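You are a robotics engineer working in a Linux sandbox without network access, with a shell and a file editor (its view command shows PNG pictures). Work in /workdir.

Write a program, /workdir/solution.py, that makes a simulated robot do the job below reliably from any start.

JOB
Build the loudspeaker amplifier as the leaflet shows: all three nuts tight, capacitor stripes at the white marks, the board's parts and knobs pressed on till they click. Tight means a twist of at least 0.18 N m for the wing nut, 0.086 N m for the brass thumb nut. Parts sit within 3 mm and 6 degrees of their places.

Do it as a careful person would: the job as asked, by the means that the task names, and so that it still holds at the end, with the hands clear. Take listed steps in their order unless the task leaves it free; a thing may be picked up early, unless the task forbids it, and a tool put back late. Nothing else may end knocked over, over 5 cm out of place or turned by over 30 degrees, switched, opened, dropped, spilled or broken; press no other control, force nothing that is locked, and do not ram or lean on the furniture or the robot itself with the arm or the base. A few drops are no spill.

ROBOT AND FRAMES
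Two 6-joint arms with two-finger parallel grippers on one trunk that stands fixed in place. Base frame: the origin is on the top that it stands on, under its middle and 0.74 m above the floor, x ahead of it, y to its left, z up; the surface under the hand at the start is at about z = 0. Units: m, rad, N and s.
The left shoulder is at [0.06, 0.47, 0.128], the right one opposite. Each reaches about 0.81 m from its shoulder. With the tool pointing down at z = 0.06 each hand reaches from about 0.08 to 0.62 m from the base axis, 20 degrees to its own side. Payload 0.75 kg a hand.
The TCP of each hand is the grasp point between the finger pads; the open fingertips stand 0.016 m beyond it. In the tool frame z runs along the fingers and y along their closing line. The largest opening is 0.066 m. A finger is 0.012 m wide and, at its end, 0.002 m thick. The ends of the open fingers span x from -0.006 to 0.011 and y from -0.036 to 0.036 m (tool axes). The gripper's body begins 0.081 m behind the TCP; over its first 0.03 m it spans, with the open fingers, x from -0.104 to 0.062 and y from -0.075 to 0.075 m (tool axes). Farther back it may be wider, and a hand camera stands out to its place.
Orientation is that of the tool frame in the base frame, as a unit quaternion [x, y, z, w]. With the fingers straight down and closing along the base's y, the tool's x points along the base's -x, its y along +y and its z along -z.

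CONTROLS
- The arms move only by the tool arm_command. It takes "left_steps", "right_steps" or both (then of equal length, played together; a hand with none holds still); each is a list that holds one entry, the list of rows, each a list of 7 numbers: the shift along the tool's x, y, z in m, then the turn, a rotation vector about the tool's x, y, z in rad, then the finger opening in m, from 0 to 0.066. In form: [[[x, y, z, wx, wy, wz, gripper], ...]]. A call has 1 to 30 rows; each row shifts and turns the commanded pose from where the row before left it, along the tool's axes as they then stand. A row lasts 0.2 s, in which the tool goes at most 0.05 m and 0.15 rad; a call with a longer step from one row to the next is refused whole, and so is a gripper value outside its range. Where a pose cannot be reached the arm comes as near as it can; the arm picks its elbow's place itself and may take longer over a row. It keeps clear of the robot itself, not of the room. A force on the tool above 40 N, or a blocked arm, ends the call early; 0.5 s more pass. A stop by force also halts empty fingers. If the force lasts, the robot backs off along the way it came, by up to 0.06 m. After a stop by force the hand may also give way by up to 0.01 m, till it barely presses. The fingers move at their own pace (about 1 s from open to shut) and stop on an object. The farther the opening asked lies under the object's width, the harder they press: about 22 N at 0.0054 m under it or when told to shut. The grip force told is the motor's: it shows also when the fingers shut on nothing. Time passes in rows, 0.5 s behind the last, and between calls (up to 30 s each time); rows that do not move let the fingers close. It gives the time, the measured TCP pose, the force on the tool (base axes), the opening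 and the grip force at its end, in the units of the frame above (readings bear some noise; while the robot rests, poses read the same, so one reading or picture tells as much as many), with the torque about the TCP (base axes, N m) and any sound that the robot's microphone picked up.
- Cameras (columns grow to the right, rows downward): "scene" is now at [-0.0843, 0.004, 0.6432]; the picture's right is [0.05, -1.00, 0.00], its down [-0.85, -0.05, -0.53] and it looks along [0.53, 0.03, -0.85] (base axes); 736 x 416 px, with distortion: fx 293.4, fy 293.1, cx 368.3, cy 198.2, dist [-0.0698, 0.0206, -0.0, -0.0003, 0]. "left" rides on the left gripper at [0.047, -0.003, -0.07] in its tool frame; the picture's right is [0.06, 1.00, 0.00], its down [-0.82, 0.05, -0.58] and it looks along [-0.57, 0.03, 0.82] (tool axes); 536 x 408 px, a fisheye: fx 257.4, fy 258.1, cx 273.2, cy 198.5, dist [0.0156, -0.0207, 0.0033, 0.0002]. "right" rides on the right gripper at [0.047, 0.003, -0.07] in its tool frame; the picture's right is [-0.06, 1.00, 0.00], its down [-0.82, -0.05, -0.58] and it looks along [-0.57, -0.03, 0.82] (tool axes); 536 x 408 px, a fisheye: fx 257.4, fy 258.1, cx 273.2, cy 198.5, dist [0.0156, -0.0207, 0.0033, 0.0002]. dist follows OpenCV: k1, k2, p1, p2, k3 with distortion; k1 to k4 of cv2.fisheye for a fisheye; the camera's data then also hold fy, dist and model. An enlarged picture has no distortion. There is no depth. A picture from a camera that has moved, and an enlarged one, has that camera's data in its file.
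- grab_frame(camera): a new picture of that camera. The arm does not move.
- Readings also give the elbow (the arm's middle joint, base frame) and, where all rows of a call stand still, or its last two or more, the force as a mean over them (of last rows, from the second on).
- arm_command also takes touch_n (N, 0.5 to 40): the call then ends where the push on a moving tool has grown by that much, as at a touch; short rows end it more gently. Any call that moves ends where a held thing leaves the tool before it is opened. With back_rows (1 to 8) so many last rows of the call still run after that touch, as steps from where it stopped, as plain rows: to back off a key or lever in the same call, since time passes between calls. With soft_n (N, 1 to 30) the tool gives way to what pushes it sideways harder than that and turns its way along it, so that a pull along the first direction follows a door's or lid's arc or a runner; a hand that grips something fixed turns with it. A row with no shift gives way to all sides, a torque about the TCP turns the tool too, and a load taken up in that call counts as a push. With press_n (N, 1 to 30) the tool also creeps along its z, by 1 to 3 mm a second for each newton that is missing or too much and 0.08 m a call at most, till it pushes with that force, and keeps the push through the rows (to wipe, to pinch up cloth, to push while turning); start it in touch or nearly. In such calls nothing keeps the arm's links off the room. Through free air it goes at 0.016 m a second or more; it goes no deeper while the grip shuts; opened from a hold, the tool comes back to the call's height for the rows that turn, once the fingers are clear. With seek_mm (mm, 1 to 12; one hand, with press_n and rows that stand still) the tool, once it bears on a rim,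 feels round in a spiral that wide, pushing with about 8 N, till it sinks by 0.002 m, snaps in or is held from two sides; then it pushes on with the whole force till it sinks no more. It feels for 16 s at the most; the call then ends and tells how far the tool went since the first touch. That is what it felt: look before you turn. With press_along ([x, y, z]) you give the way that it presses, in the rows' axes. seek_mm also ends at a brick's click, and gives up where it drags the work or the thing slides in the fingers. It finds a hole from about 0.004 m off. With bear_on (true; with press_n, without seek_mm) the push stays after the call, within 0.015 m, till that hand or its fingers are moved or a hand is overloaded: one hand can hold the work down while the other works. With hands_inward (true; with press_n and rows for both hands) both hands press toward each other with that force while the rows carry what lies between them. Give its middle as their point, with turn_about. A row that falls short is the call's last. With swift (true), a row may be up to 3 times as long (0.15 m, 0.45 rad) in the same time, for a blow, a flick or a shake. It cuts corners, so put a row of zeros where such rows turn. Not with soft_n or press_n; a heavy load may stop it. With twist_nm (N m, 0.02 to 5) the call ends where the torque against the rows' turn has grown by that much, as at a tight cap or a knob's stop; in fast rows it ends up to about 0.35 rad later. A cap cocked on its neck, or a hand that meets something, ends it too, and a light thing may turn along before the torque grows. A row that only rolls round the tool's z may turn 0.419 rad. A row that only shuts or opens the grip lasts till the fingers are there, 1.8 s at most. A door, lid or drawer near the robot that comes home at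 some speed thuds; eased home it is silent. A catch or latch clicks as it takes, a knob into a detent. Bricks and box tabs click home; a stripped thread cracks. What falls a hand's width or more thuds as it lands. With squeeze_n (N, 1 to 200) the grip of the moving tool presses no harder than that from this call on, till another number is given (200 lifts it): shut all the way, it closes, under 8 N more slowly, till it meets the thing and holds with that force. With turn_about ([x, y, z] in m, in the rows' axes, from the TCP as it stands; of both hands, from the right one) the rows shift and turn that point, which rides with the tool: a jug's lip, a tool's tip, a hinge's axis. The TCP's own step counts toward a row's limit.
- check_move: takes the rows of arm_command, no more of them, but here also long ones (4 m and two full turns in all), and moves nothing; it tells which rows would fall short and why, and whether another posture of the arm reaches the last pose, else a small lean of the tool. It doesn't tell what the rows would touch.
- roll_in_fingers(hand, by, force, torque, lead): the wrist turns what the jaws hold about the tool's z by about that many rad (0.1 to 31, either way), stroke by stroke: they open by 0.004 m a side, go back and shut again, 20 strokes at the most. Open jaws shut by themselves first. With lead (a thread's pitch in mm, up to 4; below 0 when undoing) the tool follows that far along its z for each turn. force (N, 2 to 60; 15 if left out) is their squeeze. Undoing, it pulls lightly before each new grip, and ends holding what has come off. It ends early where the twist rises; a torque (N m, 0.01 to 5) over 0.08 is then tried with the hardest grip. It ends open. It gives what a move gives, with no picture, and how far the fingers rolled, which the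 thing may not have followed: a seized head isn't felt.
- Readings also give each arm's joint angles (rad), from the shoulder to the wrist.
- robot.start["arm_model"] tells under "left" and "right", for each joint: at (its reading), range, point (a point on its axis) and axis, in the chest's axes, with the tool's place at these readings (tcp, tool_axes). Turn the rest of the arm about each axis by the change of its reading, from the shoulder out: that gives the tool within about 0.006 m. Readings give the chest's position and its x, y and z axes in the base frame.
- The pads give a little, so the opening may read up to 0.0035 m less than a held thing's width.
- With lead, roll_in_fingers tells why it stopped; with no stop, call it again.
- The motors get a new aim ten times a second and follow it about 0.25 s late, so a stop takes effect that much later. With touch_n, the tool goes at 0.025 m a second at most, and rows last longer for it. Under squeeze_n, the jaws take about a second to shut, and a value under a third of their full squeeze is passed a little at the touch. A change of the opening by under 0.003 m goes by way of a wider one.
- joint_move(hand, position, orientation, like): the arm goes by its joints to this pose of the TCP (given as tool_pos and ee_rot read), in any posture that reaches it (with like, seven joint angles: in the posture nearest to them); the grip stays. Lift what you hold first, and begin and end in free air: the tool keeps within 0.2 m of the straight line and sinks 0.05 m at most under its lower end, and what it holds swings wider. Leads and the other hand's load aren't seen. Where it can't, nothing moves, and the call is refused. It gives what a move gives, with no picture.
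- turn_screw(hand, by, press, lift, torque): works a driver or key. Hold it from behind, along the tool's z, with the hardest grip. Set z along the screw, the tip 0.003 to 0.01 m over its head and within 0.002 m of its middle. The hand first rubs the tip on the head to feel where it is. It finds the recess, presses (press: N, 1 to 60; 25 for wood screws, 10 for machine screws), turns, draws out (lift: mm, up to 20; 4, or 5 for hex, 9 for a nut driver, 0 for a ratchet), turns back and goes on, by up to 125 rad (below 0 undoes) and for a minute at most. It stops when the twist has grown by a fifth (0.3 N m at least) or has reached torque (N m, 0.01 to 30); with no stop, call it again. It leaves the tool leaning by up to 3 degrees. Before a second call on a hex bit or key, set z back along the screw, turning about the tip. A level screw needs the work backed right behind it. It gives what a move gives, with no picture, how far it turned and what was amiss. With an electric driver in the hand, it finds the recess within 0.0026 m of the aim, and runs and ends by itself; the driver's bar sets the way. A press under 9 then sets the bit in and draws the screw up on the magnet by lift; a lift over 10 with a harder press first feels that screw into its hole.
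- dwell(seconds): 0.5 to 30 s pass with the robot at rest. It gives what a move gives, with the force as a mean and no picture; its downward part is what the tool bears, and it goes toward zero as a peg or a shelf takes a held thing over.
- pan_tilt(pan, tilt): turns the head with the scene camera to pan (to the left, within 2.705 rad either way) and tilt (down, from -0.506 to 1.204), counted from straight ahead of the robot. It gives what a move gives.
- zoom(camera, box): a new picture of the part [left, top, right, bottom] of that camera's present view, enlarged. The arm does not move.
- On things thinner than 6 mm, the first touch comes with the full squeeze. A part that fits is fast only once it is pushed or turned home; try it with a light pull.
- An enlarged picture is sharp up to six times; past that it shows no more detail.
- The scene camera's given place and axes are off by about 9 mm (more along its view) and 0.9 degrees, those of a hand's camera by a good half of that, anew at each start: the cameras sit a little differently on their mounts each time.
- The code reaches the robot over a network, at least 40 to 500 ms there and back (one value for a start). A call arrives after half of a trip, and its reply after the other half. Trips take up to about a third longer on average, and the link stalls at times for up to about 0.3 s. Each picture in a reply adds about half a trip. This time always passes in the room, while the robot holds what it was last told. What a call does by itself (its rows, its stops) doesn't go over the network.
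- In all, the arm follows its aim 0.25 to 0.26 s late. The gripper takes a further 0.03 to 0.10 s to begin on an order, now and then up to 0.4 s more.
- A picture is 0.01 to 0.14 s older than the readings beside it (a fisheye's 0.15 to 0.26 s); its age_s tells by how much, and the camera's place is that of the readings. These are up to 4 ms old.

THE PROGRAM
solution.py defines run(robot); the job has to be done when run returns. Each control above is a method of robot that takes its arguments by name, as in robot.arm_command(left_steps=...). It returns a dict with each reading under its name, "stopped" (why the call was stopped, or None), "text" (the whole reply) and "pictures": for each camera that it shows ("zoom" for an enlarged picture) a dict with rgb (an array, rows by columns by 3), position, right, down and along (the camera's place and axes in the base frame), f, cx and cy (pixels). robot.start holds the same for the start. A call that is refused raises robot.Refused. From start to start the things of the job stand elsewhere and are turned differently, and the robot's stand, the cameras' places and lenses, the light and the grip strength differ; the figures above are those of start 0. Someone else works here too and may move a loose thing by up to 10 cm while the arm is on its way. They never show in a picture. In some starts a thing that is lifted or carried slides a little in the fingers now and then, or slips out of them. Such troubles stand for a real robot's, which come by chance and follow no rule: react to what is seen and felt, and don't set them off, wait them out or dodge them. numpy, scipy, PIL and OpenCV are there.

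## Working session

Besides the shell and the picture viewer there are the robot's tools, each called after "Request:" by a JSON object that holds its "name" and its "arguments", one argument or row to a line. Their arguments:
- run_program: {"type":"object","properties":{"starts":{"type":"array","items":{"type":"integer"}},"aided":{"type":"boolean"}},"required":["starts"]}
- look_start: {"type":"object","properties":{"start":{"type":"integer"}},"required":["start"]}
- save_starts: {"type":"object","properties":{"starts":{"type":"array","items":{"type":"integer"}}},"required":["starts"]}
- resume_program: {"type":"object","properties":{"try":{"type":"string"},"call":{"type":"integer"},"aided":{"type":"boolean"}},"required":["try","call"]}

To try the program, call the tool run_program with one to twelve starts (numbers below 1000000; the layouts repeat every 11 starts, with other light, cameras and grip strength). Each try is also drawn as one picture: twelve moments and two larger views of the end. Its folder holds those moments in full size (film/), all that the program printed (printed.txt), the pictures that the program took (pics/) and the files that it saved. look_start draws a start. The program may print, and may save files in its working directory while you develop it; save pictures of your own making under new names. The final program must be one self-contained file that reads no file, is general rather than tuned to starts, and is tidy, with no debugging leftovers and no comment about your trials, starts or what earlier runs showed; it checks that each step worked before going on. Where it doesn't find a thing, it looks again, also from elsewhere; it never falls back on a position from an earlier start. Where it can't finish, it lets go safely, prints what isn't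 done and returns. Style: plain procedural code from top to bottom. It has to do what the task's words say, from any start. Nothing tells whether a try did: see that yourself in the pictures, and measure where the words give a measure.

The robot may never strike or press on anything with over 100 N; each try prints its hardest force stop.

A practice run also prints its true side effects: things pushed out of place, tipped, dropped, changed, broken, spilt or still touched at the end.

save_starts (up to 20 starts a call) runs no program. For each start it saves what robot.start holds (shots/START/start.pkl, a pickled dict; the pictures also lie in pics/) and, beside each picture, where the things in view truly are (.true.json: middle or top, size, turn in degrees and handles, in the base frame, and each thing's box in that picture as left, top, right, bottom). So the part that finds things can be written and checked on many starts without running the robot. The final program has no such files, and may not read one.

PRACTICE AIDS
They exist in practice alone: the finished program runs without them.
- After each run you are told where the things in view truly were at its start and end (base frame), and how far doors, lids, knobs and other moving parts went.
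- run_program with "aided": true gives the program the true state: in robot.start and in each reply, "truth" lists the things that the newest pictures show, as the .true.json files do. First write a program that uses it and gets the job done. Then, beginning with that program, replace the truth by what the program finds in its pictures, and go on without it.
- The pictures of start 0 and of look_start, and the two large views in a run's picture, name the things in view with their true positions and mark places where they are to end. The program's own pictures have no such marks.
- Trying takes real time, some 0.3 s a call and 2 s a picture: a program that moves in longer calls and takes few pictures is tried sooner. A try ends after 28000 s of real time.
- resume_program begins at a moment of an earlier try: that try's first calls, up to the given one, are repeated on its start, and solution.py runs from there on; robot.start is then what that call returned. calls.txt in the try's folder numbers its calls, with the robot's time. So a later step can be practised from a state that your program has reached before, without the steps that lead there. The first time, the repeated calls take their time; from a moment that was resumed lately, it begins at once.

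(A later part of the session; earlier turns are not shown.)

```bash
cd /workdir && cat src/a_geometry.py src/b_shapes.py src/c_parts.py src/d_vision.py
```

```text
"""Builds the loudspeaker amplifier from the loose parts on the bench.

Poses are 4x4 matrices in the base frame, in metres. Part drawings are in millimetres.
"""
import cv2
import numpy as np
from numpy.linalg import inv, norm
from scipy.optimize import least_squares
from scipy.spatial.transform import Rotation

MM = 0.001
UP = np.array([0.0, 0.0, 1.0])


# ---------------------------------------------------------------- geometry

def rotation(vector):
    return cv2.Rodrigues(np.asarray(vector, float))[0]


def rotation_vector(pose):
    return cv2.Rodrigues(np.ascontiguousarray(pose[:3, :3]))[0].ravel()


def frame(turn=None, place=(0, 0, 0)):
    pose = np.eye(4)
    if turn is not None:
        pose[:3, :3] = turn[:3, :3]
    pose[:3, 3] = place
    return pose


def shift(x=0.0, y=0.0, z=0.0):
    return frame(None, (x, y, z))


def about_x(angle):
    c, s = np.cos(angle), np.sin(angle)
    return np.array([[1, 0, 0, 0], [0, c, -s, 0], [0, s, c, 0], [0, 0, 0, 1.0]])


def about_y(angle):
    c, s = np.cos(angle), np.sin(angle)
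    return np.array([[c, 0, s, 0], [0, 1, 0, 0], [-s, 0, c, 0], [0, 0, 0, 1.0]])


def about_z(angle):
    c, s = np.cos(angle), np.sin(angle)
    return np.array([[c, -s, 0, 0], [s, c, 0, 0], [0, 0, 1, 0], [0, 0, 0, 1.0]])


def moved(pose, points):
    return np.asarray(points, float) @ pose[:3, :3].T + pose[:3, 3]


def nudged(pose, twist):
    """The pose shifted by twist[:3] and turned about its own origin by twist[3:] (base axes)."""
    return frame(rotation(twist[3:]) @ pose[:3, :3], pose[:3, 3] + twist[:3])


def twist_between(start, end):
    return np.r_[end[:3, 3] - start[:3, 3], rotation_vector(end[:3, :3] @ start[:3, :3].T)]


def unit(vectors):
    return vectors / (norm(vectors, axis=-1, keepdims=True) + 1e-12)


def heading(pose):
    return np.arctan2(pose[1, 0], pose[0, 0])


def angle_between(a, b):
    return np.arccos(np.clip(unit(a) @ unit(b), -1, 1))


def wrapped(angle):
    return (angle + np.pi) % (2 * np.pi) - np.pi


# ---------------------------------------------------------------- drawings of the things

# Hue (degrees), saturation and brightness ranges of each paint in a white-balanced picture.
PAINTS = {
    'any': (0, 360, 0.0, 1.0, 0.0, 2.0),
    'side': (0, 360, 0.0, 1.0, 0.0, 2.0),
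    'black': (0, 360, 0.0, 0.6, 0.0, 0.27),
    'white': (0, 360, 0.0, 0.25, 0.42, 2.0),
    'grey': (0, 360, 0.0, 0.2, 0.33, 2.0),
    'metal': (0, 360, 0.0, 0.26, 0.22, 2.0),
    'shade': (0, 360, 0.0, 1.0, 0.0, 0.5),
    'red': (354, 373, 0.6, 1.0, 0.2, 2.0),
    'orange': (21, 33, 0.68, 1.0, 0.3, 2.0),
    'copper': (16, 26, 0.6, 1.0, 0.2, 2.0),
    'brass': (34, 48, 0.62, 1.0, 0.2, 2.0),
    'yellow': (47, 64, 0.55, 1.0, 0.25, 2.0),
    'green': (118, 150, 0.3, 1.0, 0.12, 2.0),
    'teal': (152, 185, 0.3, 1.0, 0.12, 2.0),
    'blue': (218, 260, 0.25, 1.0, 0.15, 2.0),
    'mat': (200, 213, 0.3, 0.55, 0.15, 2.0),
    'wood': (27, 40, 0.28, 0.52, 0.2, 2.0),
}
PAINT = {name: index for index, name in enumerate(PAINTS)}
PAINT_RANGES = np.array(list(PAINTS.values()), np.float32)
BLOCK_FACES = ((0, 3, 1), (4, 5, 7), (0, 1, 4), (1, 2, 5), (2, 3, 6), (3, 0, 7))
BLOCK_EDGES = ((4, 5), (5, 6), (6, 7), (7, 4), (0, 1), (1, 2), (2, 3), (3, 0), (0, 4), (1, 5), (2, 6), (3, 7))


def block(paint, bottom, top, radius=0.0):
    """A convex solid between two quadrilaterals; with a radius, the upright cylinder inside it."""
    return PAINT[paint], np.array([*bottom, *top], float) * MM, radius * MM


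def box(paint, x, y, length, width, low, high, radius=0.0):
    corners = [(x + a * length / 2, y + b * width / 2) for a, b in ((-1, -1), (1, -1), (1, 1), (-1, 1))]
    return block(paint, [(*c, low) for c in corners], [(*c, high) for c in corners], radius)


def rod(paint, x, y, diameter, low, high):
    return box(paint, x, y, diameter, diameter, low, high, diameter / 2)


def edge_points(corners, radius, pitch):
    """Points along a solid's edges: place, direction, rank along the edge, side (for a cylinder's flanks)."""
    flat = norm(corners[4] - corners[0]) < 0.25 * MM
    lines = [(corners[a], corners[b], 0) for a, b in BLOCK_EDGES[:4 if flat else 12]]
    runs = []
    if radius:
        low, high = corners[:4].mean(0), corners[4:].mean(0)
        lines = [] if flat else [(low, high, -1), (low, high, 1)]
        count = max(12, int(2 * np.pi * radius / pitch + 0.37))
        angle = np.arange(count) * 2 * np.pi / count
        out = np.c_[np.cos(angle), np.sin(angle), 0 * angle]
        for middle in [high] if flat else [high, low]:
            runs.append(np.c_[middle + radius * out, np.cross(UP, out), np.arange(count), 0 * angle])
    for start, end, side in lines:
        count = int(norm(end - start) / pitch + 0.37)
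        rank = np.arange(count)
        runs.append(np.c_[start + np.outer((rank + 0.5) / max(count, 1), end - start),
                          np.tile(unit(end - start), (count, 1)), rank - count // 2, np.full(count, side)])
    return np.vstack(runs)


def shape_of(solids, pitch=0.5, edges_above=-999.0):
    """Packs solids into arrays for ray casting and, given a pitch, for drawing their edges (above a height)."""
    corners = np.array([solid[1] for solid in solids])
    middle = corners.mean(1)
    faces = corners[:, np.array(BLOCK_FACES)]
    normal = unit(np.cross(faces[:, :, 1] - faces[:, :, 0], faces[:, :, 2] - faces[:, :, 0]))
    normal *= np.sign(((faces[:, :, 0] - middle[:, None]) * normal).sum(2))[..., None]
    low, high = corners.min((0, 1)), corners.max((0, 1))
    shape = dict(paint=np.array([solid[0] for solid in solids]), radius=np.array([solid[2] for solid in solids]),
                 middle=middle, extent=norm(corners - middle[:, None], axis=2).max(1), normal=normal,
                 offset=(faces[:, :, 0] * normal).sum(2), corners=corners, low=low, high=high, centre=(low + high) / 2, size=norm(high - low) / 2)
    if pitch:
        runs = [edge_points(solid[1], solid[2], pitch * MM) for solid in solids]
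        runs = [run[run[:, 2] > edges_above * MM] for run in runs]
        points = np.vstack(runs)
        shape.update(point=points[:, :3], direction=points[:, 3:6], rank=points[:, 6].astype(int), side=points[:, 7],
                     pitch=pitch * MM, owner=np.repeat(np.arange(len(solids)), [len(run) for run in runs]))
    return shape

def polar(radius, degrees, z):
    return radius * np.cos(np.radians(degrees)), radius * np.sin(np.radians(degrees)), z


def rounded(paint, diameter, low, high, bevel):
    return [rod(paint, 0, 0, diameter, low + bevel, high - bevel), rod(paint, 0, 0, diameter - 2 * bevel, low, high)]


def ringed_hole(x, y, ring, hole):
    return [rod('grey', x, y, ring, 0, 0.04), rod('shade', x, y, hole, 0, 0.06)]


def capacitor_solids():
    solids = rounded('blue', 22, 0, 30, 1) + [rod('grey', 0, 0, 16.3, 30, 30.05)]
    for a, b in ((155, 180), (180, 205)):
        solids.append(block('white', [polar(8.2, a, 3.5), polar(11.25, a, 3.5), polar(11.25, b, 3.5), polar(8.2, b, 3.5)],
                            [polar(8.2, a, 30.3), polar(11.25, a, 29.7), polar(11.25, b, 29.7), polar(8.2, b, 30.3)]))
    return solids + [rod('metal', x, y, 1.5, -5.7, 0) for x, y in CAPACITOR_PINS]


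def wing_nut_solids():
    solids = [rod('side', 0, 0, 13, 0, 7.9), rod('grey', 0, 0, 12.6, 7.9, 8), rod('shade', 0, 0, 6.6, 8, 8.05)]
    for sign in (-1, 1):
        for corners in (((5.3, 2), (11.3, 4), (16, 13), (5.3, 8)), ((5.3, 8), (16, 13), (13, 17), (8.8, 15.2))):
            solids.append(block('side', *([(sign * x, y, z) for x, z in corners] for y in (-1.4, 1.4))))
    return solids


def board_solids():
    solids = [box('green', 0, 0, 150, 110, -2, 0), box('orange', -2, 2, 15.5, 21.7, 0, 20),
              box('black', *CARD_SEAT[:2], 41.5, 8.8, 0, 8.7), box('black', *FUSE_SEAT[:2], 23.6, 8.8, 0, 8.7)]
    for x, y in STUDS:
        solids += ringed_hole(x, y, 10, 4.8)
    for sign in (-1, 1):
        solids += ringed_hole(SINK_SEAT[0] + sign * 12.7, SINK_SEAT[1], 5.3, 3.1)
    for x, y, _ in CAPACITOR_SEATS:
        solids += [rod('white', x, y, 26.8, 0, 0.01), rod('green', x, y, 25.1, 0, 0.02),
                   box('white', x - 10.4, y, 4.2, 14, 0, 0.03)]
        for dx, dy in CAPACITOR_PINS:
            solids += ringed_hole(x + dx, y + dy, 4.5, 2.3)
    for x, y, _ in KNOB_SEATS:
        solids += [box('teal', x, y, 12.7, 11.6, 0, 8), rod('metal', x, y, 5.8, 8, 18)]
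    return solids


def chassis_solids():
    solids = [box('side', 0, 0, 270, 135.8, PLATE - 2, PLATE - 0.05), box('grey', 0, 0, 270, 135.8, PLATE - 0.05, PLATE),
              rod('metal', *BOLT, 5.4, PLATE, 54.5)]
    solids += [box('black', 0, sign * 69, 270, 2.2, 2, 15.5) for sign in (-1, 1)]
    return solids + [rod('metal', BOARD_MIDDLE + x, y, 3.6, PLATE, 30.2 if x * y > 0 else 27) for x, y in STUDS]


def tray_solids(length, width, height):
    return [box('side', 0, 0, length, width, 0, height - 0.05), box('wood', 0, 0, length, width, height - 0.05, height)]


def finger_solids(opening):
    solids = []
    for sign in (-1, 1):
        tip, root, wide, base = ([(x, sign * (opening / MM / 2 + y), z) for x, y in ((x0, y0), (x1, y0), (x1, y1), (x0, y1))]
                                 for x0, x1, y0, y1, z in ((-1.9, 8.05, -0.07, 1.36, 16), (-18.7, 17, 4.6, 22, -30),
                                                           (-18.7, 17, 4.6, 60, -30), (-33, 19, 8.6, 60, -70)))
        solids += [block('black', root, tip), block('black', base, wide)]
    return solids


# Places on the chassis and on the board; a seat is where the underside of a part's body ends up.
PLATE = 8.0
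BOLT = (-90, 0)
BOARD_MIDDLE = 50
STUDS = ((-66, -46), (66, 46), (-66, 46), (66, -46))
CAPACITOR_PINS = ((5, 0), (-5, 3.3), (-5, -3.3))
CAPACITOR_SEATS = ((-44, 30, 0), (-44, 1, 0))
FUSE_SEAT, CARD_SEAT, SINK_SEAT = (-32, -34, 9), (44, 6, 9), (12, 42, 0)
KNOB_SEATS = ((-1, -38, 10), (24, -38, 10), (49, -38, 10))
TRAY_HOLES = {'capacitor': ((90, 52), (90, 0)), 'sink': ((90, -52),), 'card': ((45, 39),), 'fuse': ((45, -39),)}

SOLIDS = {
    'mat': [box('mat', 0, 0, 315, 725.5, -0.1, 0)],
    'chassis': chassis_solids(),
    'small tray': tray_solids(226, 164, 14) + [rod('shade', 90, y, 15.6, 14, 14.05) for y in (0, 52)]
    + [box('shade', 90, -52, 4, 29.2, 14, 14.05), box('shade', 45, -39, 2.3, 16.4, 14, 14.05)]
    + [rod('wood', -90, y, 3, 14, 19) for y in (-58.5, -19.5, 19.5, 58.5)],
    'large tray': tray_solids(270, 180, 8) + [box('wood', -72, y, 90, 8, 8, 18) for y in (-46, 46)]
    + [rod('wood', 98, y, size, 8, top) for y in (-48, 48) for size, top in ((26, 20), (5, 28))],
    'board': board_solids(),
    'pad': [rod('black', 0, 0, 56, 0.5, 2.7), rod('side', 0, 0, 8, 2.7, 2.75)],
    'disc': [rod('side', 0, 0, 44, 0, 2.9), rod('grey', 0, 0, 43.6, 2.9, 3), rod('side', 0, 0, 8, 3, 3.05)],
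    'transformer': [rod('copper', 0, 0, size, 21, top) for size, top in ((58.3, 21.6), (57.8, 24.5), (56.6, 27), (55, 28.8), (53, 29.8))]
    + [rod('side', 0, 0, size, low, 9.6) for size, low in ((57.8, 5.5), (56.6, 3), (53, 0))]
    + [rod('yellow', 0, 0, 58.5, 9.6, 21.5), rod('black', 0, 0, 27.2, 29.8, 29.9), rod('shade', 0, 0, 7.4, 29.9, 30)],
    'wing nut': wing_nut_solids(),
    'spacer': rounded('white', 12, 0, 12, 0.6) + [rod('side', 0, 0, 5, z, z + dz) for z, dz in ((12, 0.05), (0, -0.05))],
    'thumb nut': rounded('brass', 16, 4, 13, 0.4) + [rod('brass', 0, 0, 10, 0, 4)]
    + [rod('shade', 0, 0, 5.6, z, z + dz) for z, dz in ((13, 0.05), (0, -0.05))],
    'capacitor': capacitor_solids(),
    'fuse': [box('orange', 0, 0, 18.8, 4.7, 0, 12)] + [box('metal', x, 0, 5, 0.8, -6, 0) for x in (-4.75, 4.75)],
    'card': [box('red', 0, 0, 38, 1.5, 0, 28), box('shade', 0, 0, 20.2, 5.6, 9.5, 21.2), box('brass', 0, 0, 30, 1.5, -6, 0)],
    'sink': [box('black', 0, 0, 36, 4, 0, 30)] + [box('black', x, 0, 1.4, 14, 0, 30) for x in np.linspace(-17.3, 17.3, 8)]
    + [rod('metal', x, 0, 2.4, -5.5, 0) for x in (-12.7, 12.7)],
}
SOLIDS.update({f'{paint} knob': [rod(paint, 0, 0, 17.7, 0, 15.25), rod(paint, 0, 0, 16.2, 15.25, 16),
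                                 rod('grey', 0, 0, 11.9, 16, 16.05), rod('shade', 0, 0, 6.6, 0, -0.05)]
               for paint in ('red', 'black')})
SOLIDS['stocked tray'] = SOLIDS['large tray'] + [rod('black', 98, 48, 56, 20, 23), rod('grey', 98, -48, 44, 20, 23)]
ROOM_BY_THE_MAT = [box('side', 0, 620, 1600, 200, 0, 900), box('side', -70, -428, 26, 26, 0, 8), box('side', -70, -589, 142, 300, 0, 11),
                   box('side', -70, -593, 130, 300, 0, 39), box('side', -70, -615, 125, 260, 0, 80)]
ROBOT_STAND = [rod('side', 0, 0, 104, 0, 25), rod('side', 0, 0, 72, 0, 700)] + [rod('side', 50, y, 240, 0, 80) for y in (-470, 470)]
FIXTURES = ('mat', 'chassis', 'small tray', 'large tray')
SHAPES = {kind: shape_of(solids, 1.5 if kind in FIXTURES + ('stocked tray',) else 0.7 if kind == 'board' else 0.35)
          for kind, solids in SOLIDS.items()}

# The loose things in the order of search: how many, the paint that gives them away, and in how many
# ways they fit their seat (0: turned any way).
PARTS = {
    'board': (1, 'green', 1), 'transformer': (1, 'copper', 0), 'capacitor': (2, 'blue', 1), 'card': (1, 'red', 2),
    'fuse': (1, 'orange', 2), 'thumb nut': (2, 'brass', 0), 'red knob': (1, 'red', 0), 'pad': (1, 'black', 0),
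    'sink': (1, 'black', 2), 'black knob': (2, 'black', 0), 'disc': (1, 'grey', 0), 'spacer': (4, 'white', 0),
    'wing nut': (1, 'grey', 2),
}


# ---------------------------------------------------------------- matching drawings to pictures

def pixels(picture, points):
    seen = moved(inv(picture['pose']), points)
    return picture['f'] * seen[..., :2] / np.maximum(seen[..., 2:], 1e-3) + picture['centre']


def rays_through(picture, spots):
    flat = (np.asarray(spots, float) - picture['centre']) / picture['f']
    return np.concatenate([flat, np.ones_like(flat[..., :1])], -1) @ picture['pose'][:3, :3].T


def on_level(picture, spots, height):
    """Where the lines of sight through these pixels meet a level plane."""
    rays, eye = rays_through(picture, spots), picture['pose'][:3, 3]
    return eye + rays * (height - eye[2]) / np.minimum(rays[..., 2:], -1e-3)


def cast(shape, pose, eye, rays):
    """Distance to the first solid along each unit ray (inf for none), and that solid's paint."""
    eye, rays = moved(inv(pose), eye), rays @ pose[:3, :3]
    towards = shape['middle'] - eye
    ray, solid = np.nonzero((towards ** 2).sum(1) - (rays @ towards.T) ** 2 < shape['extent'] ** 2)
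    slope = np.einsum('kpc,kc->kp', shape['normal'][solid], rays[ray]) + 1e-12
    crossing = (shape['offset'] - shape['normal'] @ eye)[solid] / slope
    radius = np.where(shape['radius'] > 0, shape['radius'], 10.0)[solid]
    a = (rays[ray, :2] ** 2).sum(1) + 1e-12
    b = (rays[ray, :2] * towards[solid, :2]).sum(1)
    square = b * b - a * ((towards[solid, :2] ** 2).sum(1) - radius ** 2)
    root = np.sqrt(np.maximum(square, 0))
    near = np.maximum(np.where(slope < 0, crossing, -np.inf).max(1), (b - root) / a)
    far = np.minimum(np.where(slope > 0, crossing, np.inf).min(1), (b + root) / a)
    hits = np.nonzero((square > 0) & (near < far) & (near > 0))[0]
    hits = hits[np.argsort(-near[hits])]
    distance, paint = np.full(len(rays), np.inf), np.zeros(len(rays), int)
    distance[ray[hits]], paint[ray[hits]] = near[hits], shape['paint'][solid[hits]]
    return distance, paint


def cast_all(things, eye, rays):
    """As cast, for several (shape, pose) pairs; also tells which of them is hit (-1 for none)."""
    distance, paint, which = np.full(len(rays), np.inf), np.zeros(len(rays), int), np.full(len(rays), -1)
    for index, (shape, pose) in enumerate(things):
        reach, colour = cast(shape, pose, eye, rays)
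        nearer = reach < distance
        distance[nearer], paint[nearer], which[nearer] = reach[nearer], colour[nearer], index
    return distance, paint, which


def outline(picture, shape, pose, others=(), step=5.0):
    """The thing's edges as this picture should show them, with the paints on their two sides."""
    eye = picture['pose'][:3, 3]
    local_eye = moved(inv(pose), eye)
    pixel = max(norm(local_eye - shape['centre']), 0.05) / picture['f']
    use = np.nonzero(shape['rank'] % max(1, int(step * pixel / shape['pitch'] + 0.5)) == 0)[0]
    local, side = shape['point'][use], shape['side'][use, None]
    away = (local_eye - local) * [1, 1, 0]
    share = np.minimum(shape['radius'][shape['owner'][use], None] * abs(side) / norm(away, axis=1)[:, None], 1)
    local = local + share ** 2 * away + side * share * np.sqrt(1 - share ** 2) * np.cross(UP, away)
    point = moved(pose, local)
    spot = pixels(picture, point)
    height, width = picture['rgb'].shape[:2]
    keep = (spot > 3).all(1) & (spot < [width - 4, height - 4]).all(1) & ((point - eye) @ picture['pose'][:3, 2] > 0.02)
    use, local, point, spot = use[keep], local[keep], point[keep], spot[keep]
    things = [(shape, pose), *others]
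    along = pixels(picture, point + 0.1 * MM * shape['direction'][use] @ pose[:3, :3].T) - spot
    keep = cast_all(things, eye, unit(point - eye))[0] > norm(point - eye, axis=1) - 0.3 * MM
    keep &= norm(along, axis=1) > 0.2 * 0.1 * MM * picture['f'] / norm(point - eye, axis=1)
    local, point, spot, normal = local[keep], point[keep], spot[keep], unit(along[keep])[:, ::-1] * [1, -1]
    rays = unit(rays_through(picture, np.vstack([spot - 1.2 * normal, spot + 1.2 * normal])))
    distance, paint, which = (value.reshape(2, -1) for value in cast_all(things, eye, rays))
    flip = distance[1] < distance[0]
    normal[flip] *= -1
    paint[:, flip], which[:, flip] = paint[::-1, flip], which[::-1, flip]
    keep = (which[0] == 0) & (paint[0] != paint[1])
    return dict(local=local[keep], spot=spot[keep], normal=normal[keep], inner=paint[0, keep], outer=paint[1, keep])


def faces(picture, shape, pose, others=()):
    """Pixels spread over the thing with the paints to expect there, and the share of it that is in view."""
    eye = picture['pose'][:3, 3]
    corners = pixels(picture, moved(pose, np.where(np.indices((2, 2, 2)).reshape(3, -1).T, shape['low'], shape['high'])))
    spot = np.stack(np.meshgrid(*np.linspace(corners.min(0), corners.max(0), 17).T), -1).reshape(-1, 2)
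    rays = unit(rays_through(picture, spot))
    distance, paint = cast(shape, pose, eye, rays)
    seen = (distance < cast_all(others, eye, rays)[0]) & (spot > 1).all(1) & (spot < np.array(picture['rgb'].shape[1::-1]) - 2).all(1)
    return spot[seen], paint[seen], seen.sum() / max(np.isfinite(distance).sum(), 1)


def to_hsv(picture, rgb):
    return cv2.cvtColor(rgb.astype(np.float32) * picture['gain'], cv2.COLOR_RGB2HSV)


def likeness(hsv, paint):
    """How well colours fit a paint, from 0 to 1."""
    hue0, hue1, sat0, sat1, val0, val1 = np.moveaxis(PAINT_RANGES[paint], -1, 0)
    hue = np.abs((hsv[..., 0] - (hue0 + hue1) / 2 + 180) % 360 - 180) - (hue1 - hue0) / 2
    sat = np.maximum(sat0 - hsv[..., 1], hsv[..., 1] - sat1)
    val = np.maximum(val0 - hsv[..., 2], hsv[..., 2] - val1)
    return np.clip(1 - np.maximum(np.maximum(hue / 8, sat / 0.12), val / 0.12), 0, 1)


def match_edges(picture, edges, span):
    """Looks up to span pixels to both sides of each edge point: offset of the best edge, and its merit."""
    steps = np.arange(-span - 3, span + 4, dtype=np.float32)
    across = edges['spot'][:, None] + edges['normal'][:, None] * steps[:, None]
    along = edges['normal'][:, None, ::-1] * [1, -1]
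    profile = sum(cv2.remap(picture['rgb'], (across + k * along).astype(np.float32), None, cv2.INTER_LINEAR,
                            borderMode=cv2.BORDER_REPLICATE).astype(np.float32) for k in (-1.2, 0, 1.2)) / 3
    light = profile ** 1.5
    change = norm(light[:, 2:] - light[:, :-2], axis=2)
    contrast = norm(profile[:, 4:-2] - profile[:, 2:-4], axis=2) / (20 + 0.25 * profile[:, 3:-3].max(2))
    hsv = to_hsv(picture, profile)
    inner, outer = (likeness(hsv, edges[side][:, None]) for side in ('inner', 'outer'))
    before, after = np.maximum(inner[:, :-6], inner[:, 1:-5]), np.minimum(inner[:, 6:], inner[:, 5:-1])
    beyond = np.where(edges['outer'][:, None] == PAINT['any'], 1 - after, np.maximum(outer[:, 6:], outer[:, 5:-1]))
    left, middle, right = change[:, 1:-3], change[:, 2:-2], change[:, 3:-1]
    merit = contrast ** 2 / (contrast ** 2 + 0.3 ** 2) * (0.2 + 0.8 * before) * (0.4 + 0.6 * beyond)
    merit *= (middle >= left) & (middle > right)
    best = (merit * (1 - 0.5 * (steps[3:-3] / span) ** 2) * (1 + 0.1 * np.minimum(contrast, 2))).argmax(1)
    pick = np.arange(len(best)), best
    fine = 0.5 * (right - left)[pick] / np.maximum((2 * middle - left - right)[pick], 1e-6)
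    return best - span + np.clip(fine, -0.5, 0.5), merit[pick]


def spread(shifts, turns, axes=np.eye(3)):
    """The weight of a belief about a pose, from its spreads (mm and degrees) along three axes."""
    weight = np.zeros((6, 6))
    weight[:3, :3] = axes[:3, :3] / (np.ones(3) * shifts * MM) ** 2 @ axes[:3, :3].T
    weight[3:, 3:] = axes[:3, :3] / np.radians(np.ones(3) * turns) ** 2 @ axes[:3, :3].T
    return weight


def edge_slopes(picture, point, normal, origin):
    """How each edge point moves across its edge (pixels) when the thing is nudged."""
    seen = moved(inv(picture['pose']), point)
    slope = np.c_[normal, -(normal * seen[:, :2]).sum(1) / seen[:, 2]] * picture['f'] / seen[:, 2:]
    slope = slope @ picture['pose'][:3, :3].T
    return np.c_[slope, np.cross(point - origin, slope)]


def fit(picture, shape, pose, belief, others=(), spans=(8, 5, 3, 2), expected=None, step=5.0):
    """Moves the drawing onto the picture's edges. The belief ties it to the expected pose.

    Gives the pose, a score from 0 to 1, how much is in view (edge points, share) and what that tells (a weight).
    """
    expected = pose if expected is None else expected
    found = dict(pose=pose, score=0.0, count=0, share=0.0, weight=np.zeros((6, 6)))
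    for span in spans:
        edges = outline(picture, shape, pose, others, step)
        if len(edges['spot']) < 8:
            return found
        offset, merit = match_edges(picture, edges, span)
        goal = edges['spot'] + offset[:, None] * edges['normal']
        for scale in (span, span / 2, span / 3, span / 4):
            point = moved(pose, edges['local'])
            miss = ((goal - pixels(picture, point)) * edges['normal']).sum(1)
            slopes = edge_slopes(picture, point, edges['normal'], pose[:3, 3])
            trust = merit / (1 + (miss / scale) ** 2) ** 2 / 1.5
            weight = slopes.T * trust @ slopes
            pull = slopes.T @ (trust * miss) + belief @ twist_between(pose, expected)
            pose = nudged(pose, np.linalg.solve(weight + belief, pull))
        found.update(pose=pose, score=float(np.mean(merit / (1 + (miss / 1.2) ** 4))), count=len(miss), weight=weight)
    spot, paint, found['share'] = faces(picture, shape, pose, others)
    if len(spot):
        columns, rows = np.round(spot).astype(int).T
        found['score'] *= float(likeness(to_hsv(picture, picture['rgb'][None, rows, columns])[0], paint).mean())
    return found


def facing(picture, point, radius, pixel):
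    """The picture around a point, as a camera turned towards it would show it at this size of pixel."""
    eye = picture['pose'][:3, 3]
    along = unit(point - eye)
    right = unit(np.cross(picture['pose'][:3, 1], along))
    half = int(radius / pixel) + 4
    view = dict(pose=frame(np.c_[right, np.cross(along, right), along], eye), f=norm(point - eye) / pixel,
                centre=np.array([half, half], float), gain=picture['gain'])
    finer = int(np.clip(picture['f'] / view['f'] + 0.5, 1, 4))
    axis = (np.arange((2 * half + 1) * finer) + 0.5) / finer - 0.5
    source = pixels(picture, eye + rays_through(view, np.stack(np.meshgrid(axis, axis), -1))).astype(np.float32)
    rgb = cv2.remap(picture['rgb'], source, None, cv2.INTER_LINEAR, borderMode=cv2.BORDER_REPLICATE)
    view['rgb'] = cv2.resize(rgb, (2 * half + 1, 2 * half + 1), interpolation=cv2.INTER_AREA)
    return view


def search(picture, shape, poses, reach, others=(), detail=22):
    """Slides the drawing, in each of these poses, up to reach over the picture. Gives the poses, best first."""
    pixel = shape['size'] / detail
    view = facing(picture, moved(poses[0], shape['centre']), reach + 1.3 * shape['size'], pixel)
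    smooth = cv2.GaussianBlur(view['rgb'].astype(np.float32), (0, 0), 0.7)
    scale = 4 * (20 + 0.25 * smooth.max(2))
    dx, dy = cv2.Sobel(smooth, -1, 1, 0), cv2.Sobel(smooth, -1, 0, 1)
    strength = [norm(dx * np.cos(a) + dy * np.sin(a), axis=2) / scale for a in np.arange(8) * np.pi / 8]
    strength = [np.maximum(strength[k] - 0.7 * strength[(k + 4) % 8], 0) for k in range(8)]
    hsv = to_hsv(view, view['rgb'])
    maps = np.array([cv2.blur(s / (s + 0.25), (2, 2), anchor=(0, 0)) for s in strength] +
                    [likeness(hsv, paint) for paint in range(len(PAINTS))], np.float32)
    side, limit = maps.shape[1], int(reach / pixel)
    slides = np.stack(np.meshgrid(*[np.arange(-limit, limit + 1)] * 2), -1).reshape(-1, 2)
    slides = slides[norm(slides, axis=1) <= limit + 0.5]
    results = []
    for pose in poses:
        edges = outline(view, shape, pose, others, 2.5)
        if len(edges['spot']) < 8:
            continue
        way = np.round(np.arctan2(edges['normal'][:, 1], edges['normal'][:, 0]) * 8 / np.pi).astype(int) % 8
        free = edges['outer'] == PAINT['any']
        inside, paint, _ = faces(view, shape, pose, others)
        layer = np.r_[way, 8 + edges['inner'], 8 + np.where(free, edges['inner'], edges['outer']), 8 + paint]
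        spot = np.vstack([edges['spot'], edges['spot'] + 0.5 - 1.6 * edges['normal'],
                          edges['spot'] + 0.5 + 1.6 * edges['normal'], inside + 0.5]).astype(int).clip(limit, side - 1 - limit)
        weight = np.r_[np.r_[np.full(len(way), 0.45), np.full(len(way), 0.25), np.where(free, -0.2, 0.2)] / (len(way) + 4),
                       np.full(len(paint), 0.5) / (len(paint) + 2)].astype(np.float32)
        index = ((layer * side + spot[:, 1]) * side + spot[:, 0]).astype(np.int32)
        score = maps.ravel()[(slides @ [1, side]).astype(np.int32)[:, None] + index] @ weight + 0.2 * free.mean()
        middle = moved(pose, shape['centre'])
        place = on_level(view, pixels(view, middle) + slides[score.argmax()], middle[2])
        results.append((score.max(), shift(*(place - middle)) @ pose))
    return [pose for _, pose in sorted(results, key=lambda result: -result[0])]



def likeliest(picture, shape, poses, others):
    """Of poses in which a thing fills the same room, the one whose paints fit the picture best."""
    view = facing(picture, moved(poses[0], shape['centre']), 1.2 * shape['size'], shape['size'] / 36)
    eye, hsv = view['pose'][:3, 3], to_hsv(view, view['rgb']).reshape(-1, 3)
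    rays = unit(rays_through(view, np.argwhere(np.ones(view['rgb'].shape[:2]))[:, ::-1]))
    hidden = cast_all(others, eye, rays)[0]
    scores = []
    for pose in poses:
        distance, paint = cast(shape, pose, eye, rays)
        seen = distance < hidden
        scores.append((likeness(hsv[seen], paint[seen]) - 0.4).sum())
    return poses[int(np.argmax(scores))]
```

```bash
cd /workdir && cat src/e_survey.py src/f_arms.py
```

```text
# ---------------------------------------------------------------- what is where

# WORLD holds what is known of the room: the pose of each fixture and the list of loose things.
WORLD = dict(things=[], obstacles=[])
GOOD_SCORE = 0.33


def fixtures():
    return [(SHAPES[kind], WORLD[kind]) for kind in FIXTURES if kind in WORLD]


def things_in_place(but=None):
    return [(SHAPES[thing['kind']], thing['pose']) for thing in WORLD['things']
            if thing is not but and thing['pose'] is not None]


def near(things, point, radius):
    return [(shape, pose) for shape, pose in things if norm(moved(pose, shape['centre']) - point) < radius + shape['size']]


def level_at(point):
    """The height of the surface that a small thing would rest on here."""
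    level = 0.0
    decks = [(WORLD[kind], size, height) for kind, size, height in
             (('small tray', (113, 82), 14), ('large tray', (135, 90), 8), ('chassis', (135, 70), PLATE))]
    decks += [(WORLD['large tray'] @ shift(0.098, y), (13, 13), 20) for y in (-0.048, 0.048)]
    decks += [(thing['pose'], (75, 55), 0) for thing in WORLD['things'] if thing['kind'] == 'board' and thing['done']]
    for pose, size, height in decks:
        if (abs(moved(inv(pose), point)[:2]) < np.array(size) * MM).all():
            level = max(level, pose[2, 3] + height * MM)
    return level


def tray_seats(kind):
    return [WORLD['small tray'] @ shift(x * MM, y * MM, 14 * MM) @ about_z(np.pi / 2) for x, y in TRAY_HOLES.get(kind, ())]


def turns(kind, count):
    ways = PARTS[kind][2]
    return [about_z(angle) for angle in np.arange(count // ways if ways else 1) * 2 * np.pi / count]


def rest_poses(kind, level):
    """The ways a thing can rest on a surface, each with its middle above the origin."""
    shape = SHAPES[kind]
    ways = []
    if kind not in ('card', 'fuse', 'sink'):
        ways += [(turn, -shape['low'][2]) for turn in turns(kind, 36 if kind == 'board' else 24)]
    if kind in ('thumb nut', 'red knob', 'black knob'):
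        ways.append((about_x(np.pi), shape['high'][2]))
    if kind not in ('board', 'pad', 'disc', 'transformer'):
        ways += [(about_z(angle) @ about_x(np.pi / 2), shape['high'][1])
                 for angle in np.arange(12 if kind == 'spacer' else 24) * np.pi / 12]
    return [frame(turn, (*-moved(turn, shape['centre'])[:2], level + height)) for turn, height in ways]


def best_fit(picture, kind, poses, reach, belief, others, tries=3):
    """Searches for a thing in these poses and fits the likeliest ones."""
    shape = SHAPES[kind]
    best = dict(pose=poses[0], score=0.0, count=0, share=0.0, weight=np.zeros((6, 6)))
    for pose in search(picture, shape, poses, reach, others, 45 if shape['size'] > 0.06 else 22)[:tries]:
        middle = moved(pose, shape['centre'])
        rough = facing(picture, middle, 1.5 * shape['size'], shape['size'] / (110 if shape['size'] > 0.06 else 40))
        found = fit(rough, shape, pose, belief, others, (7, 5, 3), step=3)
        found = fit(picture, shape, found['pose'], belief, others, (5, 3, 2), pose)
        if found['score'] > best['score']:
            best = found
    if kind in ('capacitor', 'sink') and best['score'] > 0.1:
        ends = [np.eye(4)] + [shift(z=0.03) @ about_y(np.pi)] * int(best['pose'][2, 2] < 0.5)
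        rolls = turns(kind, 36 if kind == 'capacitor' else 2)
        pose = likeliest(picture, shape, [best['pose'] @ end @ roll for end in ends for roll in rolls], others)
        best = fit(picture, shape, pose, belief, others, (3, 2))
    return best


def examine(picture, kind, spot, others):
    """Tries a thing of this kind at a spot of a scene picture, on each surface that it could stand on."""
    shape = SHAPES[kind]
    belief = spread((10, 10, 8), (7, 7, 15)) if kind == 'board' else spread((10, 10, 0.7), (3, 3, 15))
    rise = shape['centre'][2] - shape['low'][2]
    around = [on_level(picture, spot, height + rise) + (dx, dy, 0) for height in (0, 0.02)
              for dx, dy in ((0, 0), (0.008, 0), (-0.008, 0), (0, 0.008), (0, -0.008))]
    best = dict(score=0.0)
    for level in [0.014] if kind == 'board' else sorted({level_at(point) for point in around}):
        point = on_level(picture, spot, level + rise)
        poses = [shift(*point[:2]) @ pose for pose in rest_poses(kind, level)]
        poses += [seat @ turn for seat in tray_seats(kind) if norm(seat[:2, 3] - point[:2]) < 0.02 and level > 0.01
                  for turn in turns(kind, 24 if kind == 'capacitor' else 2)]
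        found = best_fit(picture, kind, poses, 0.006 + 0.3 * shape['size'], belief, near(others, point, 0.06),
                         6 if kind == 'wing nut' else 3)
        if kind != 'board' and abs(level_at(moved(found['pose'], shape['centre'])) - level) > MM:
            found['score'] *= 0.8
        found['score'] *= min(1.0, found['share'] / 0.6) ** 2
        if found['score'] > best['score']:
            best = found
    return best


def shrunk(picture, factor):
    return dict(picture, rgb=cv2.resize(picture['rgb'], None, fx=1 / factor, fy=1 / factor, interpolation=cv2.INTER_AREA),
                f=picture['f'] / factor, centre=(picture['centre'] + 0.5) / factor - 0.5)


def in_work_area(points):
    x, y = points[..., 0], points[..., 1]
    inside = (x > -0.07) & (x < 0.68) & (y > WORLD['kit edge'] - 0.02) & (y < WORLD['wall'] - 0.01)
    for foot, right, left in WORLD['leaflets']:
        inside &= (x < foot) | (y < right) | (y > left)
    for cx, cy, radius in ((0, 0, 0.055), (0.05, 0.47, 0.105), (0.05, -0.47, 0.105)):
        inside &= np.hypot(x - cx, y - cy) > radius
    return inside


def paint_spots(picture, kind, known):
    """Middles of the patches of a thing's paint in a scene picture that no known thing accounts for."""
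    small = shrunk(picture, 2)
    mask = likeness(to_hsv(small, small['rgb']), PAINT[PARTS[kind][1]]) > 0.75
    spots = np.c_[columns, rows]
    keep = in_work_area(on_level(small, spots, 0.008))
    eye = small['pose'][:3, 3]
    keep[keep] = np.isinf(cast_all([(grown(shape), pose) for shape, pose in known], eye,
                                   unit(rays_through(small, spots[keep])))[0])
    mask[rows[~keep], columns[~keep]] = False
    mask = cv2.morphologyEx(mask.astype(np.uint8), cv2.MORPH_OPEN, np.ones((2, 2)))
    count, _, stats, middles = cv2.connectedComponentsWithStats(cv2.morphologyEx(mask, cv2.MORPH_CLOSE, np.ones((7, 7))))
    spots = []
    for index in range(1, count):
        size = SHAPES[kind]['size'] * small['f'] / norm(on_level(small, middles[index], 0) - eye)
        if (0.02 if kind == 'wing nut' else 0.2) < stats[index, cv2.CC_STAT_AREA] / size ** 2 < 6:
            spots.append(middles[index] * 2 + 0.5)
    return spots


def grown(shape, margin=1.5 * MM):
    """The shape made a little larger all round, for ray casting."""
    return dict(shape, offset=shape['offset'] + margin, extent=shape['extent'] + 2 * margin,
                radius=np.where(shape['radius'] > 0, shape['radius'] + margin, 0))


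def find_kind(picture, kind):
    """All the unknown things of one kind that a scene picture shows, the surest first."""
    known = things_in_place()
    masked = known + [(SHAPES['chassis'], WORLD['chassis'])] * (PARTS[kind][1] in ('grey', 'white'))
    found = [examine(picture, kind, spot, known + fixtures()[1:]) for spot in paint_spots(picture, kind, masked)]
    sure = []
    for candidate in sorted(found, key=lambda one: -one['score']):
        if candidate['score'] > GOOD_SCORE and all(norm(candidate['pose'][:3, 3] - one['pose'][:3, 3]) > 0.012 for one in sure):
            sure.append(candidate)
    note('find', kind, [round(float(one['score']), 2) for one in found])  # DBG
    return sure


def top_view(picture):
    """The bench seen straight from above: its colours and the place of each cell."""
    x, y = np.meshgrid(np.arange(0.0, 0.7, 0.003), np.arange(-0.5, 0.66, 0.003), indexing='ij')
    points = np.stack([x, y, 0 * x], -1)
    small = shrunk(picture, 4)
    return cv2.remap(small['rgb'], pixels(small, points).astype(np.float32), None, cv2.INTER_LINEAR), points


def patches(mask, least):
    """The connected patches of a mask with at least so many cells, the largest first."""
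    count, labels, stats, _ = cv2.connectedComponentsWithStats(
        cv2.morphologyEx(mask.astype(np.uint8), cv2.MORPH_OPEN, np.ones((3, 3))))
    return [labels == 1 + index for index in np.argsort(-stats[1:, cv2.CC_STAT_AREA]) if stats[1 + index, cv2.CC_STAT_AREA] >= least]


def white_balance(colours, brightness=0.55):
    """Gains that make the chassis plate, of which these are colours, a middle grey."""
    return (brightness / np.maximum(np.median(colours, 0), 1)).astype(np.float32)


def find_fixtures(picture):
    """Finds the mat, the chassis and the trays, and corrects the picture's colours and its camera's pose by them."""
    top, points = top_view(picture)
    hsv = to_hsv(picture, top)
    blue = patches((abs(hsv[..., 0] - 207) < 14) & (hsv[..., 1] > 0.32) & (points[..., 1] > -0.34), 150)
    if not blue:
        return False
    cells = points[np.any(blue, 0)]
    low, high = cells.min(0), cells.max(0)
    over_mat = ((points[..., 1] > low[1]) & (points[..., 1] < high[1]) & (points[..., 0] < high[0] + 0.012)
                & (points[..., 0] > 0.08))
    grey = patches(over_mat & (hsv[..., 1] < 0.26) & (hsv[..., 2] > 0.2) & (abs(hsv[..., 0] - 35) > 25) | over_mat & (hsv[..., 1] < 0.13), 1500)
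    if not grey:
        return False
    picture['gain'] = white_balance(top[grey[0]])
    hsv = to_hsv(picture, top)
    (x, y), sides, angle = cv2.minAreaRect(points[grey[0]][:, :2].astype(np.float32))
    lengthwise = np.radians(angle if sides[0] > sides[1] else angle + 90)
    loose = spread(15, 1.2)
    found = {'mat': best_fit(picture, 'mat', [shift(*(low + high) / 2) @ about_z(a) for a in (-0.03, 0, 0.03)], 0.08, loose, [], 1)}
    level_camera(picture, found)
    flat = spread((15, 15, 1), (0.3, 0.3, 3))
    found['chassis'] = best_fit(picture, 'chassis', [shift(x, y) @ about_z(lengthwise + a) for a in (0, np.pi)], 0.03, flat, [])
    middle = found['mat']['pose'][:3, 3]
    for kind, offset, reach in (('small tray', (-0.03, -0.25, 0), 0.07), ('large tray', (-0.03, 0.24, 0), 0.1)):
        poses = [shift(*middle + offset) @ about_z(a) for a in np.radians(np.arange(-42, 43, 3))]
        found[kind] = best_fit(picture, 'stocked tray' if kind == 'large tray' else kind, poses, reach, flat,
                               [(SHAPES['mat'], found['mat']['pose'])])
    for _ in range(2):
        for kind in FIXTURES:
            others = [(SHAPES[other], found[other]['pose']) for other in FIXTURES if other != kind]
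            found[kind] = fit(picture, SHAPES[kind], found[kind]['pose'], spread(3, 0.5), others, (4, 3, 2))
        level_camera(picture, found)
    note('fixtures', {kind: round(found[kind]['score'], 2) for kind in FIXTURES})  # DBG
    if min(one['score'] for one in found.values()) < 0.18 or found['chassis']['score'] < 0.35:
        return False
    WORLD.update({kind: found[kind]['pose'] for kind in FIXTURES})
    WORLD['bench'] = shape_of([(paint, moved(WORLD[kind], corners), radius) for kind in FIXTURES
                               for paint, corners, radius in SOLIDS[kind]], 1.5)
    find_surroundings(picture)
    return True


def level_camera(picture, found):
    """Moves the camera so that the fixtures lie flat on the bench, and settles their poses."""
    total, pull, levers = np.diag(np.diag(spread(20, 2))[2:5]), np.zeros(3), {}
    for kind, one in found.items():
        x, y, z = one['pose'][:3, 3]
        levers[kind] = np.array([z, -one['pose'][1, 2], one['pose'][0, 2]]), np.array([[1, y, -x], [0, 1, 0], [0, 0, 1]])
        weight = inv(inv(one['weight'] + spread(50, 10))[2:5, 2:5] + inv(spread(0.7, 0.05))[2:5, 2:5])
        total += levers[kind][1].T @ weight @ levers[kind][1]
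        pull -= levers[kind][1].T @ weight @ levers[kind][0]
    lift, roll, pitch = np.linalg.solve(total, pull)
    correction = frame(rotation([roll, pitch, 0]), (0, 0, lift))
    picture['pose'] = correction @ picture['pose']
    for kind, one in found.items():
        weight = one['weight'] + spread(50, 10)
        off = levers[kind][0] + levers[kind][1] @ [lift, roll, pitch]
        dx, dy, turn = np.linalg.solve(weight[np.ix_([0, 1, 5], [0, 1, 5])], weight[[0, 1, 5], 2:5] @ off)
        pose = correction @ one['pose']
        one['pose'] = shift(pose[0, 3] + dx, pose[1, 3] + dy) @ about_z(heading(pose) + turn)


def find_surroundings(picture):
    """Finds what the arms have to keep clear of: the wall, the other kit on its red mat, the leaflets."""
    top, points = top_view(picture)
    x, y = points[:, 0, 0], points[0, :, 1]
    far, middle = WORLD['mat'][0, 3] + 0.1575, WORLD['mat'][1, 3]
    WORLD['wall'], WORLD['kit edge'] = middle + 0.52, middle - 0.405
    paper = to_hsv(picture, top)[..., 1] < 0.16
    strip = paper[(x > far + 0.045) & (x < far + 0.065)].mean(0) * (y > WORLD['kit edge']) * (y < WORLD['wall'] - 0.03)
    centre = y[np.convolve(strip, np.ones(int(0.436 / (y[1] - y[0]))), 'same').argmax()]
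    foot = x[((paper[:, abs(y - centre) < 0.2].mean(1) > 0.5) & (x > far) | (x > far + 0.04)).argmax()]
    WORLD['leaflets'] = [(foot, centre - 0.218, centre + 0.218), (far + 0.003, middle - 0.88, middle - 0.448)]
    solids = [(paint, moved(WORLD['mat'], corners), radius) for paint, corners, radius in ROOM_BY_THE_MAT] + ROBOT_STAND
    for foot, right, left in np.array(WORLD['leaflets']) / MM:
        solids.append(block('side', *([(x, y, z) for x, y in ((front, right), (950, right), (950, left), (front, left))]
                                      for front, z in ((foot, 0), (foot + 148, 265)))))
    WORLD['obstacles'] = solids


# ---------------------------------------------------------------- the arms

SHOULDERS = {'left': np.array([0.06, 0.47, 0.128]), 'right': np.array([0.06, -0.47, 0.128])}
JOINTS_LOW = np.array([-2.6, -1.1, 0.44, -2.0, 0.3, -2.88])
JOINTS_HIGH = np.array([2.6, 1.17, 2.9, 2.0, 2.14, 2.88])
WIDEST = 0.066
ARMS = {}


def turned(axis, angle):
    c, s, zero = np.cos(angle), np.sin(angle), 0 * angle
    rows = [[c, zero, s], [zero, zero + 1, zero], [-s, zero, c]] if axis == 'y' else [[c, -s, zero], [s, c, zero], [zero, zero, zero + 1]]
    return np.moveaxis(np.array(rows), (0, 1), (-2, -1))


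def links(hand, joints):
    """The ideal arm's tool pose, and the places of its upper arm's corner, its elbow and its wrist."""
    q = np.moveaxis(joints, -1, 0)
    upper = turned('z', q[0]) @ turned('y', q[1])
    fore = upper @ turned('y', q[2])
    corner = SHOULDERS[hand] + 0.3 * upper[..., 2]
    elbow = corner + 0.0595 * upper[..., 0]
    wrist = elbow + 0.3 * fore[..., 2]
    pose = np.zeros(joints.shape[:-1] + (4, 4))
    pose[..., :3, :3] = fore @ turned('z', q[3]) @ turned('y', q[4]) @ turned('z', q[5])
    pose[..., :3, 3], pose[..., 3, 3] = wrist + 0.2 * pose[..., :3, 2], 1
    return pose, corner, elbow, wrist


def ideal_joints(hand, pose):
    """The ideal arm's joint angles for a tool pose; out of reach, those of the arm stretched towards it."""
    x, y, z = np.moveaxis(pose[..., :3, 3] - 0.2 * pose[..., :3, 2] - SHOULDERS[hand], -1, 0)
    upper, kink = np.hypot(0.0595, 0.3), np.arctan2(0.0595, 0.3)
    bend = np.arccos(np.clip((x * x + y * y + z * z - upper ** 2 - 0.09) / (0.6 * upper), -1, 1))
    waist = np.arctan2(y, x)
    shoulder = np.arctan2(np.hypot(x, y), z) - np.arctan2(0.3 * np.sin(bend), upper + 0.3 * np.cos(bend)) - kink
    rest = np.swapaxes(turned('z', waist) @ turned('y', shoulder + bend + kink), -1, -2) @ pose[..., :3, :3]
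    return np.stack([waist, shoulder, bend + kink, np.arctan2(rest[..., 1, 2], rest[..., 0, 2]),
                     np.arccos(np.clip(rest[..., 2, 2], -1, 1)), np.arctan2(rest[..., 2, 1], -rest[..., 2, 0])], -1)


def tool_pose(hand, joints=None):
    """Where the fingers truly are at these joint readings (or at the latest ones)."""
    arm = ARMS[hand]
    return arm['base'] @ links(hand, (arm['joints'] if joints is None else joints) + arm['offsets'])[0] @ arm['tool']


def joints_for(hand, pose):
    arm = ARMS[hand]
    return ideal_joints(hand, inv(arm['base']) @ pose @ inv(arm['tool'])) - arm['offsets']


def within_limits(hand, joints):
    true = joints + ARMS[hand]['offsets']
    return ((true > JOINTS_LOW) & (true < JOINTS_HIGH)).all(-1)


def read_pose(reply, hand):
    return frame(Rotation.from_quat(reply[hand + '_ee_rot']).as_matrix(), reply[hand + '_tool_pos'])


def take_readings(reply):
    for hand, arm in ARMS.items():
        if hand + '_tool_pos' in reply:
            arm.update(joints=ideal_joints(hand, read_pose(reply, hand)), width=reply[hand + '_width'])


def call(control, **arguments):
    reply = getattr(WORLD['robot'], control)(**arguments)
    take_readings(reply)
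    note_call(control, arguments, reply)  # DBG
    return reply


def aim_for(hand, joints, way):
    """The pose to command so that joints which sag and drag, having last moved this way, end at these readings."""
    reach = 0.3 * np.sin(joints[1]) + 0.06 * np.cos(joints[1]) + 0.3 * np.sin(joints[1] + joints[2]) - 0.4
    sag = np.array([0, -6 - 60 * reach, 1 + 35 * reach, 0, -2, 0])
    drag = np.array([2.5, 11 + 20 * reach, 7, 2.8, 3.2, 3.2])
    return links(hand, joints + (sag + way * drag) / 1000)[0]


def row_between(start, end, opening):
    step = inv(start) @ end
    return [*map(float, step[:3, 3]), *map(float, rotation_vector(step)), float(opening)]


def follow(hand, path, rest=0, **options):
    """Moves through joint readings, a row for each, and then rests so many rows. Gives why it stopped, if it did."""
    arm = ARMS[hand]
    for first in range(0, len(path), 27):
        part = np.vstack([arm['joints'], path[first:first + 27]])
        aim, rows = aim_for(hand, part[0], arm['way']), []
        for index in range(1, len(part)):
            change = part[min(index + 2, len(part) - 1)] - part[max(index - 3, 0)]
            arm['way'] = np.where(abs(change) > 0.0007, np.sign(change), arm['way'])
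            goal = aim_for(hand, part[index], arm['way'])
            rows.append(row_between(aim, goal, arm['opening']))
            aim = goal
        rows += [row_between(aim, aim, arm['opening'])] * (rest if first + 27 >= len(path) else 0)
        stopped = call('arm_command', **{hand + '_steps': [split_rows(rows)]}, **options)['stopped']
        if stopped:
            arm['way'] = np.zeros(6)
            return stopped
    return None


def split_rows(rows):
    """Halves the rows that are longer than a row may be."""
    short = []
    for *step, opening in rows:
        parts = 2 if norm(step[:3]) > 0.049 or norm(step[3:]) > 0.148 else 1
        short += [[value / parts for value in step] + [opening]] * parts
    return short[:30]


def glide(hand, goal, speed=0.05, rest=0, **options):
    """Moves the tool along a straight line."""
    start = tool_pose(hand)
    twist = twist_between(start, goal)
    count = int(max(norm(twist[:3]) / (0.2 * speed), norm(twist[3:]) / 0.1)) + 1
    poses = np.array([nudged(start, twist * (index + 1) / count) for index in range(count)])
    return follow(hand, joints_for(hand, poses), rest, **options)


def lower_onto(hand, goal, point, heights, tolerance=0.6 * MM):
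    """Comes down on a pose from these heights, so that a point of the tool (in its frame) ends on its place.

    The large joints stick when they turn back, so they only go down, and the wrist makes up for the miss sideways.
    """
    glide(hand, raised(goal, heights[0]), 0.025)
    place = moved(goal, point)
    for index, height in enumerate([*heights[1:], 0, 0, 0, 0]):
        pose = tool_pose(hand)
        miss = place - moved(pose, point)
        spin = twist_between(pose, goal)[5]
        if index >= len(heights) and norm(miss[:2]) < tolerance and miss[2] > -0.8 * MM and abs(spin) < 0.012:
            break
        pose = raised(pose, min(miss[2] + height, 0))
        if index:
            wrist = moved(pose, (0, 0, -0.2))
            a, b, c = moved(pose, point) - wrist
            turn = rotation([-(miss[1] - a * spin) / c, (miss[0] + b * spin) / c, spin])
            pose = shift(*wrist) @ frame(turn) @ shift(*-wrist) @ pose
        else:
            pose = nudged(pose, twist_between(pose, goal) * [1, 1, 0, 1, 1, 1])
        glide(hand, pose, 0.008, 1)
        note('lower', (moved(tool_pose(hand), point) - place) * 1000, twist_between(goal, tool_pose(hand))[3:] * 57.3)  # DBG


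def stand(hand, count, **options):
    return call('arm_command', **{hand + '_steps': [[[0.0] * 6 + [float(ARMS[hand]['opening'])]] * count]}, **options)


def set_grip(hand, opening):
    ARMS[hand]['opening'] = min(opening, WIDEST)
    stand(hand, 3)


def raised(pose, height):
    return shift(z=height) @ pose
```

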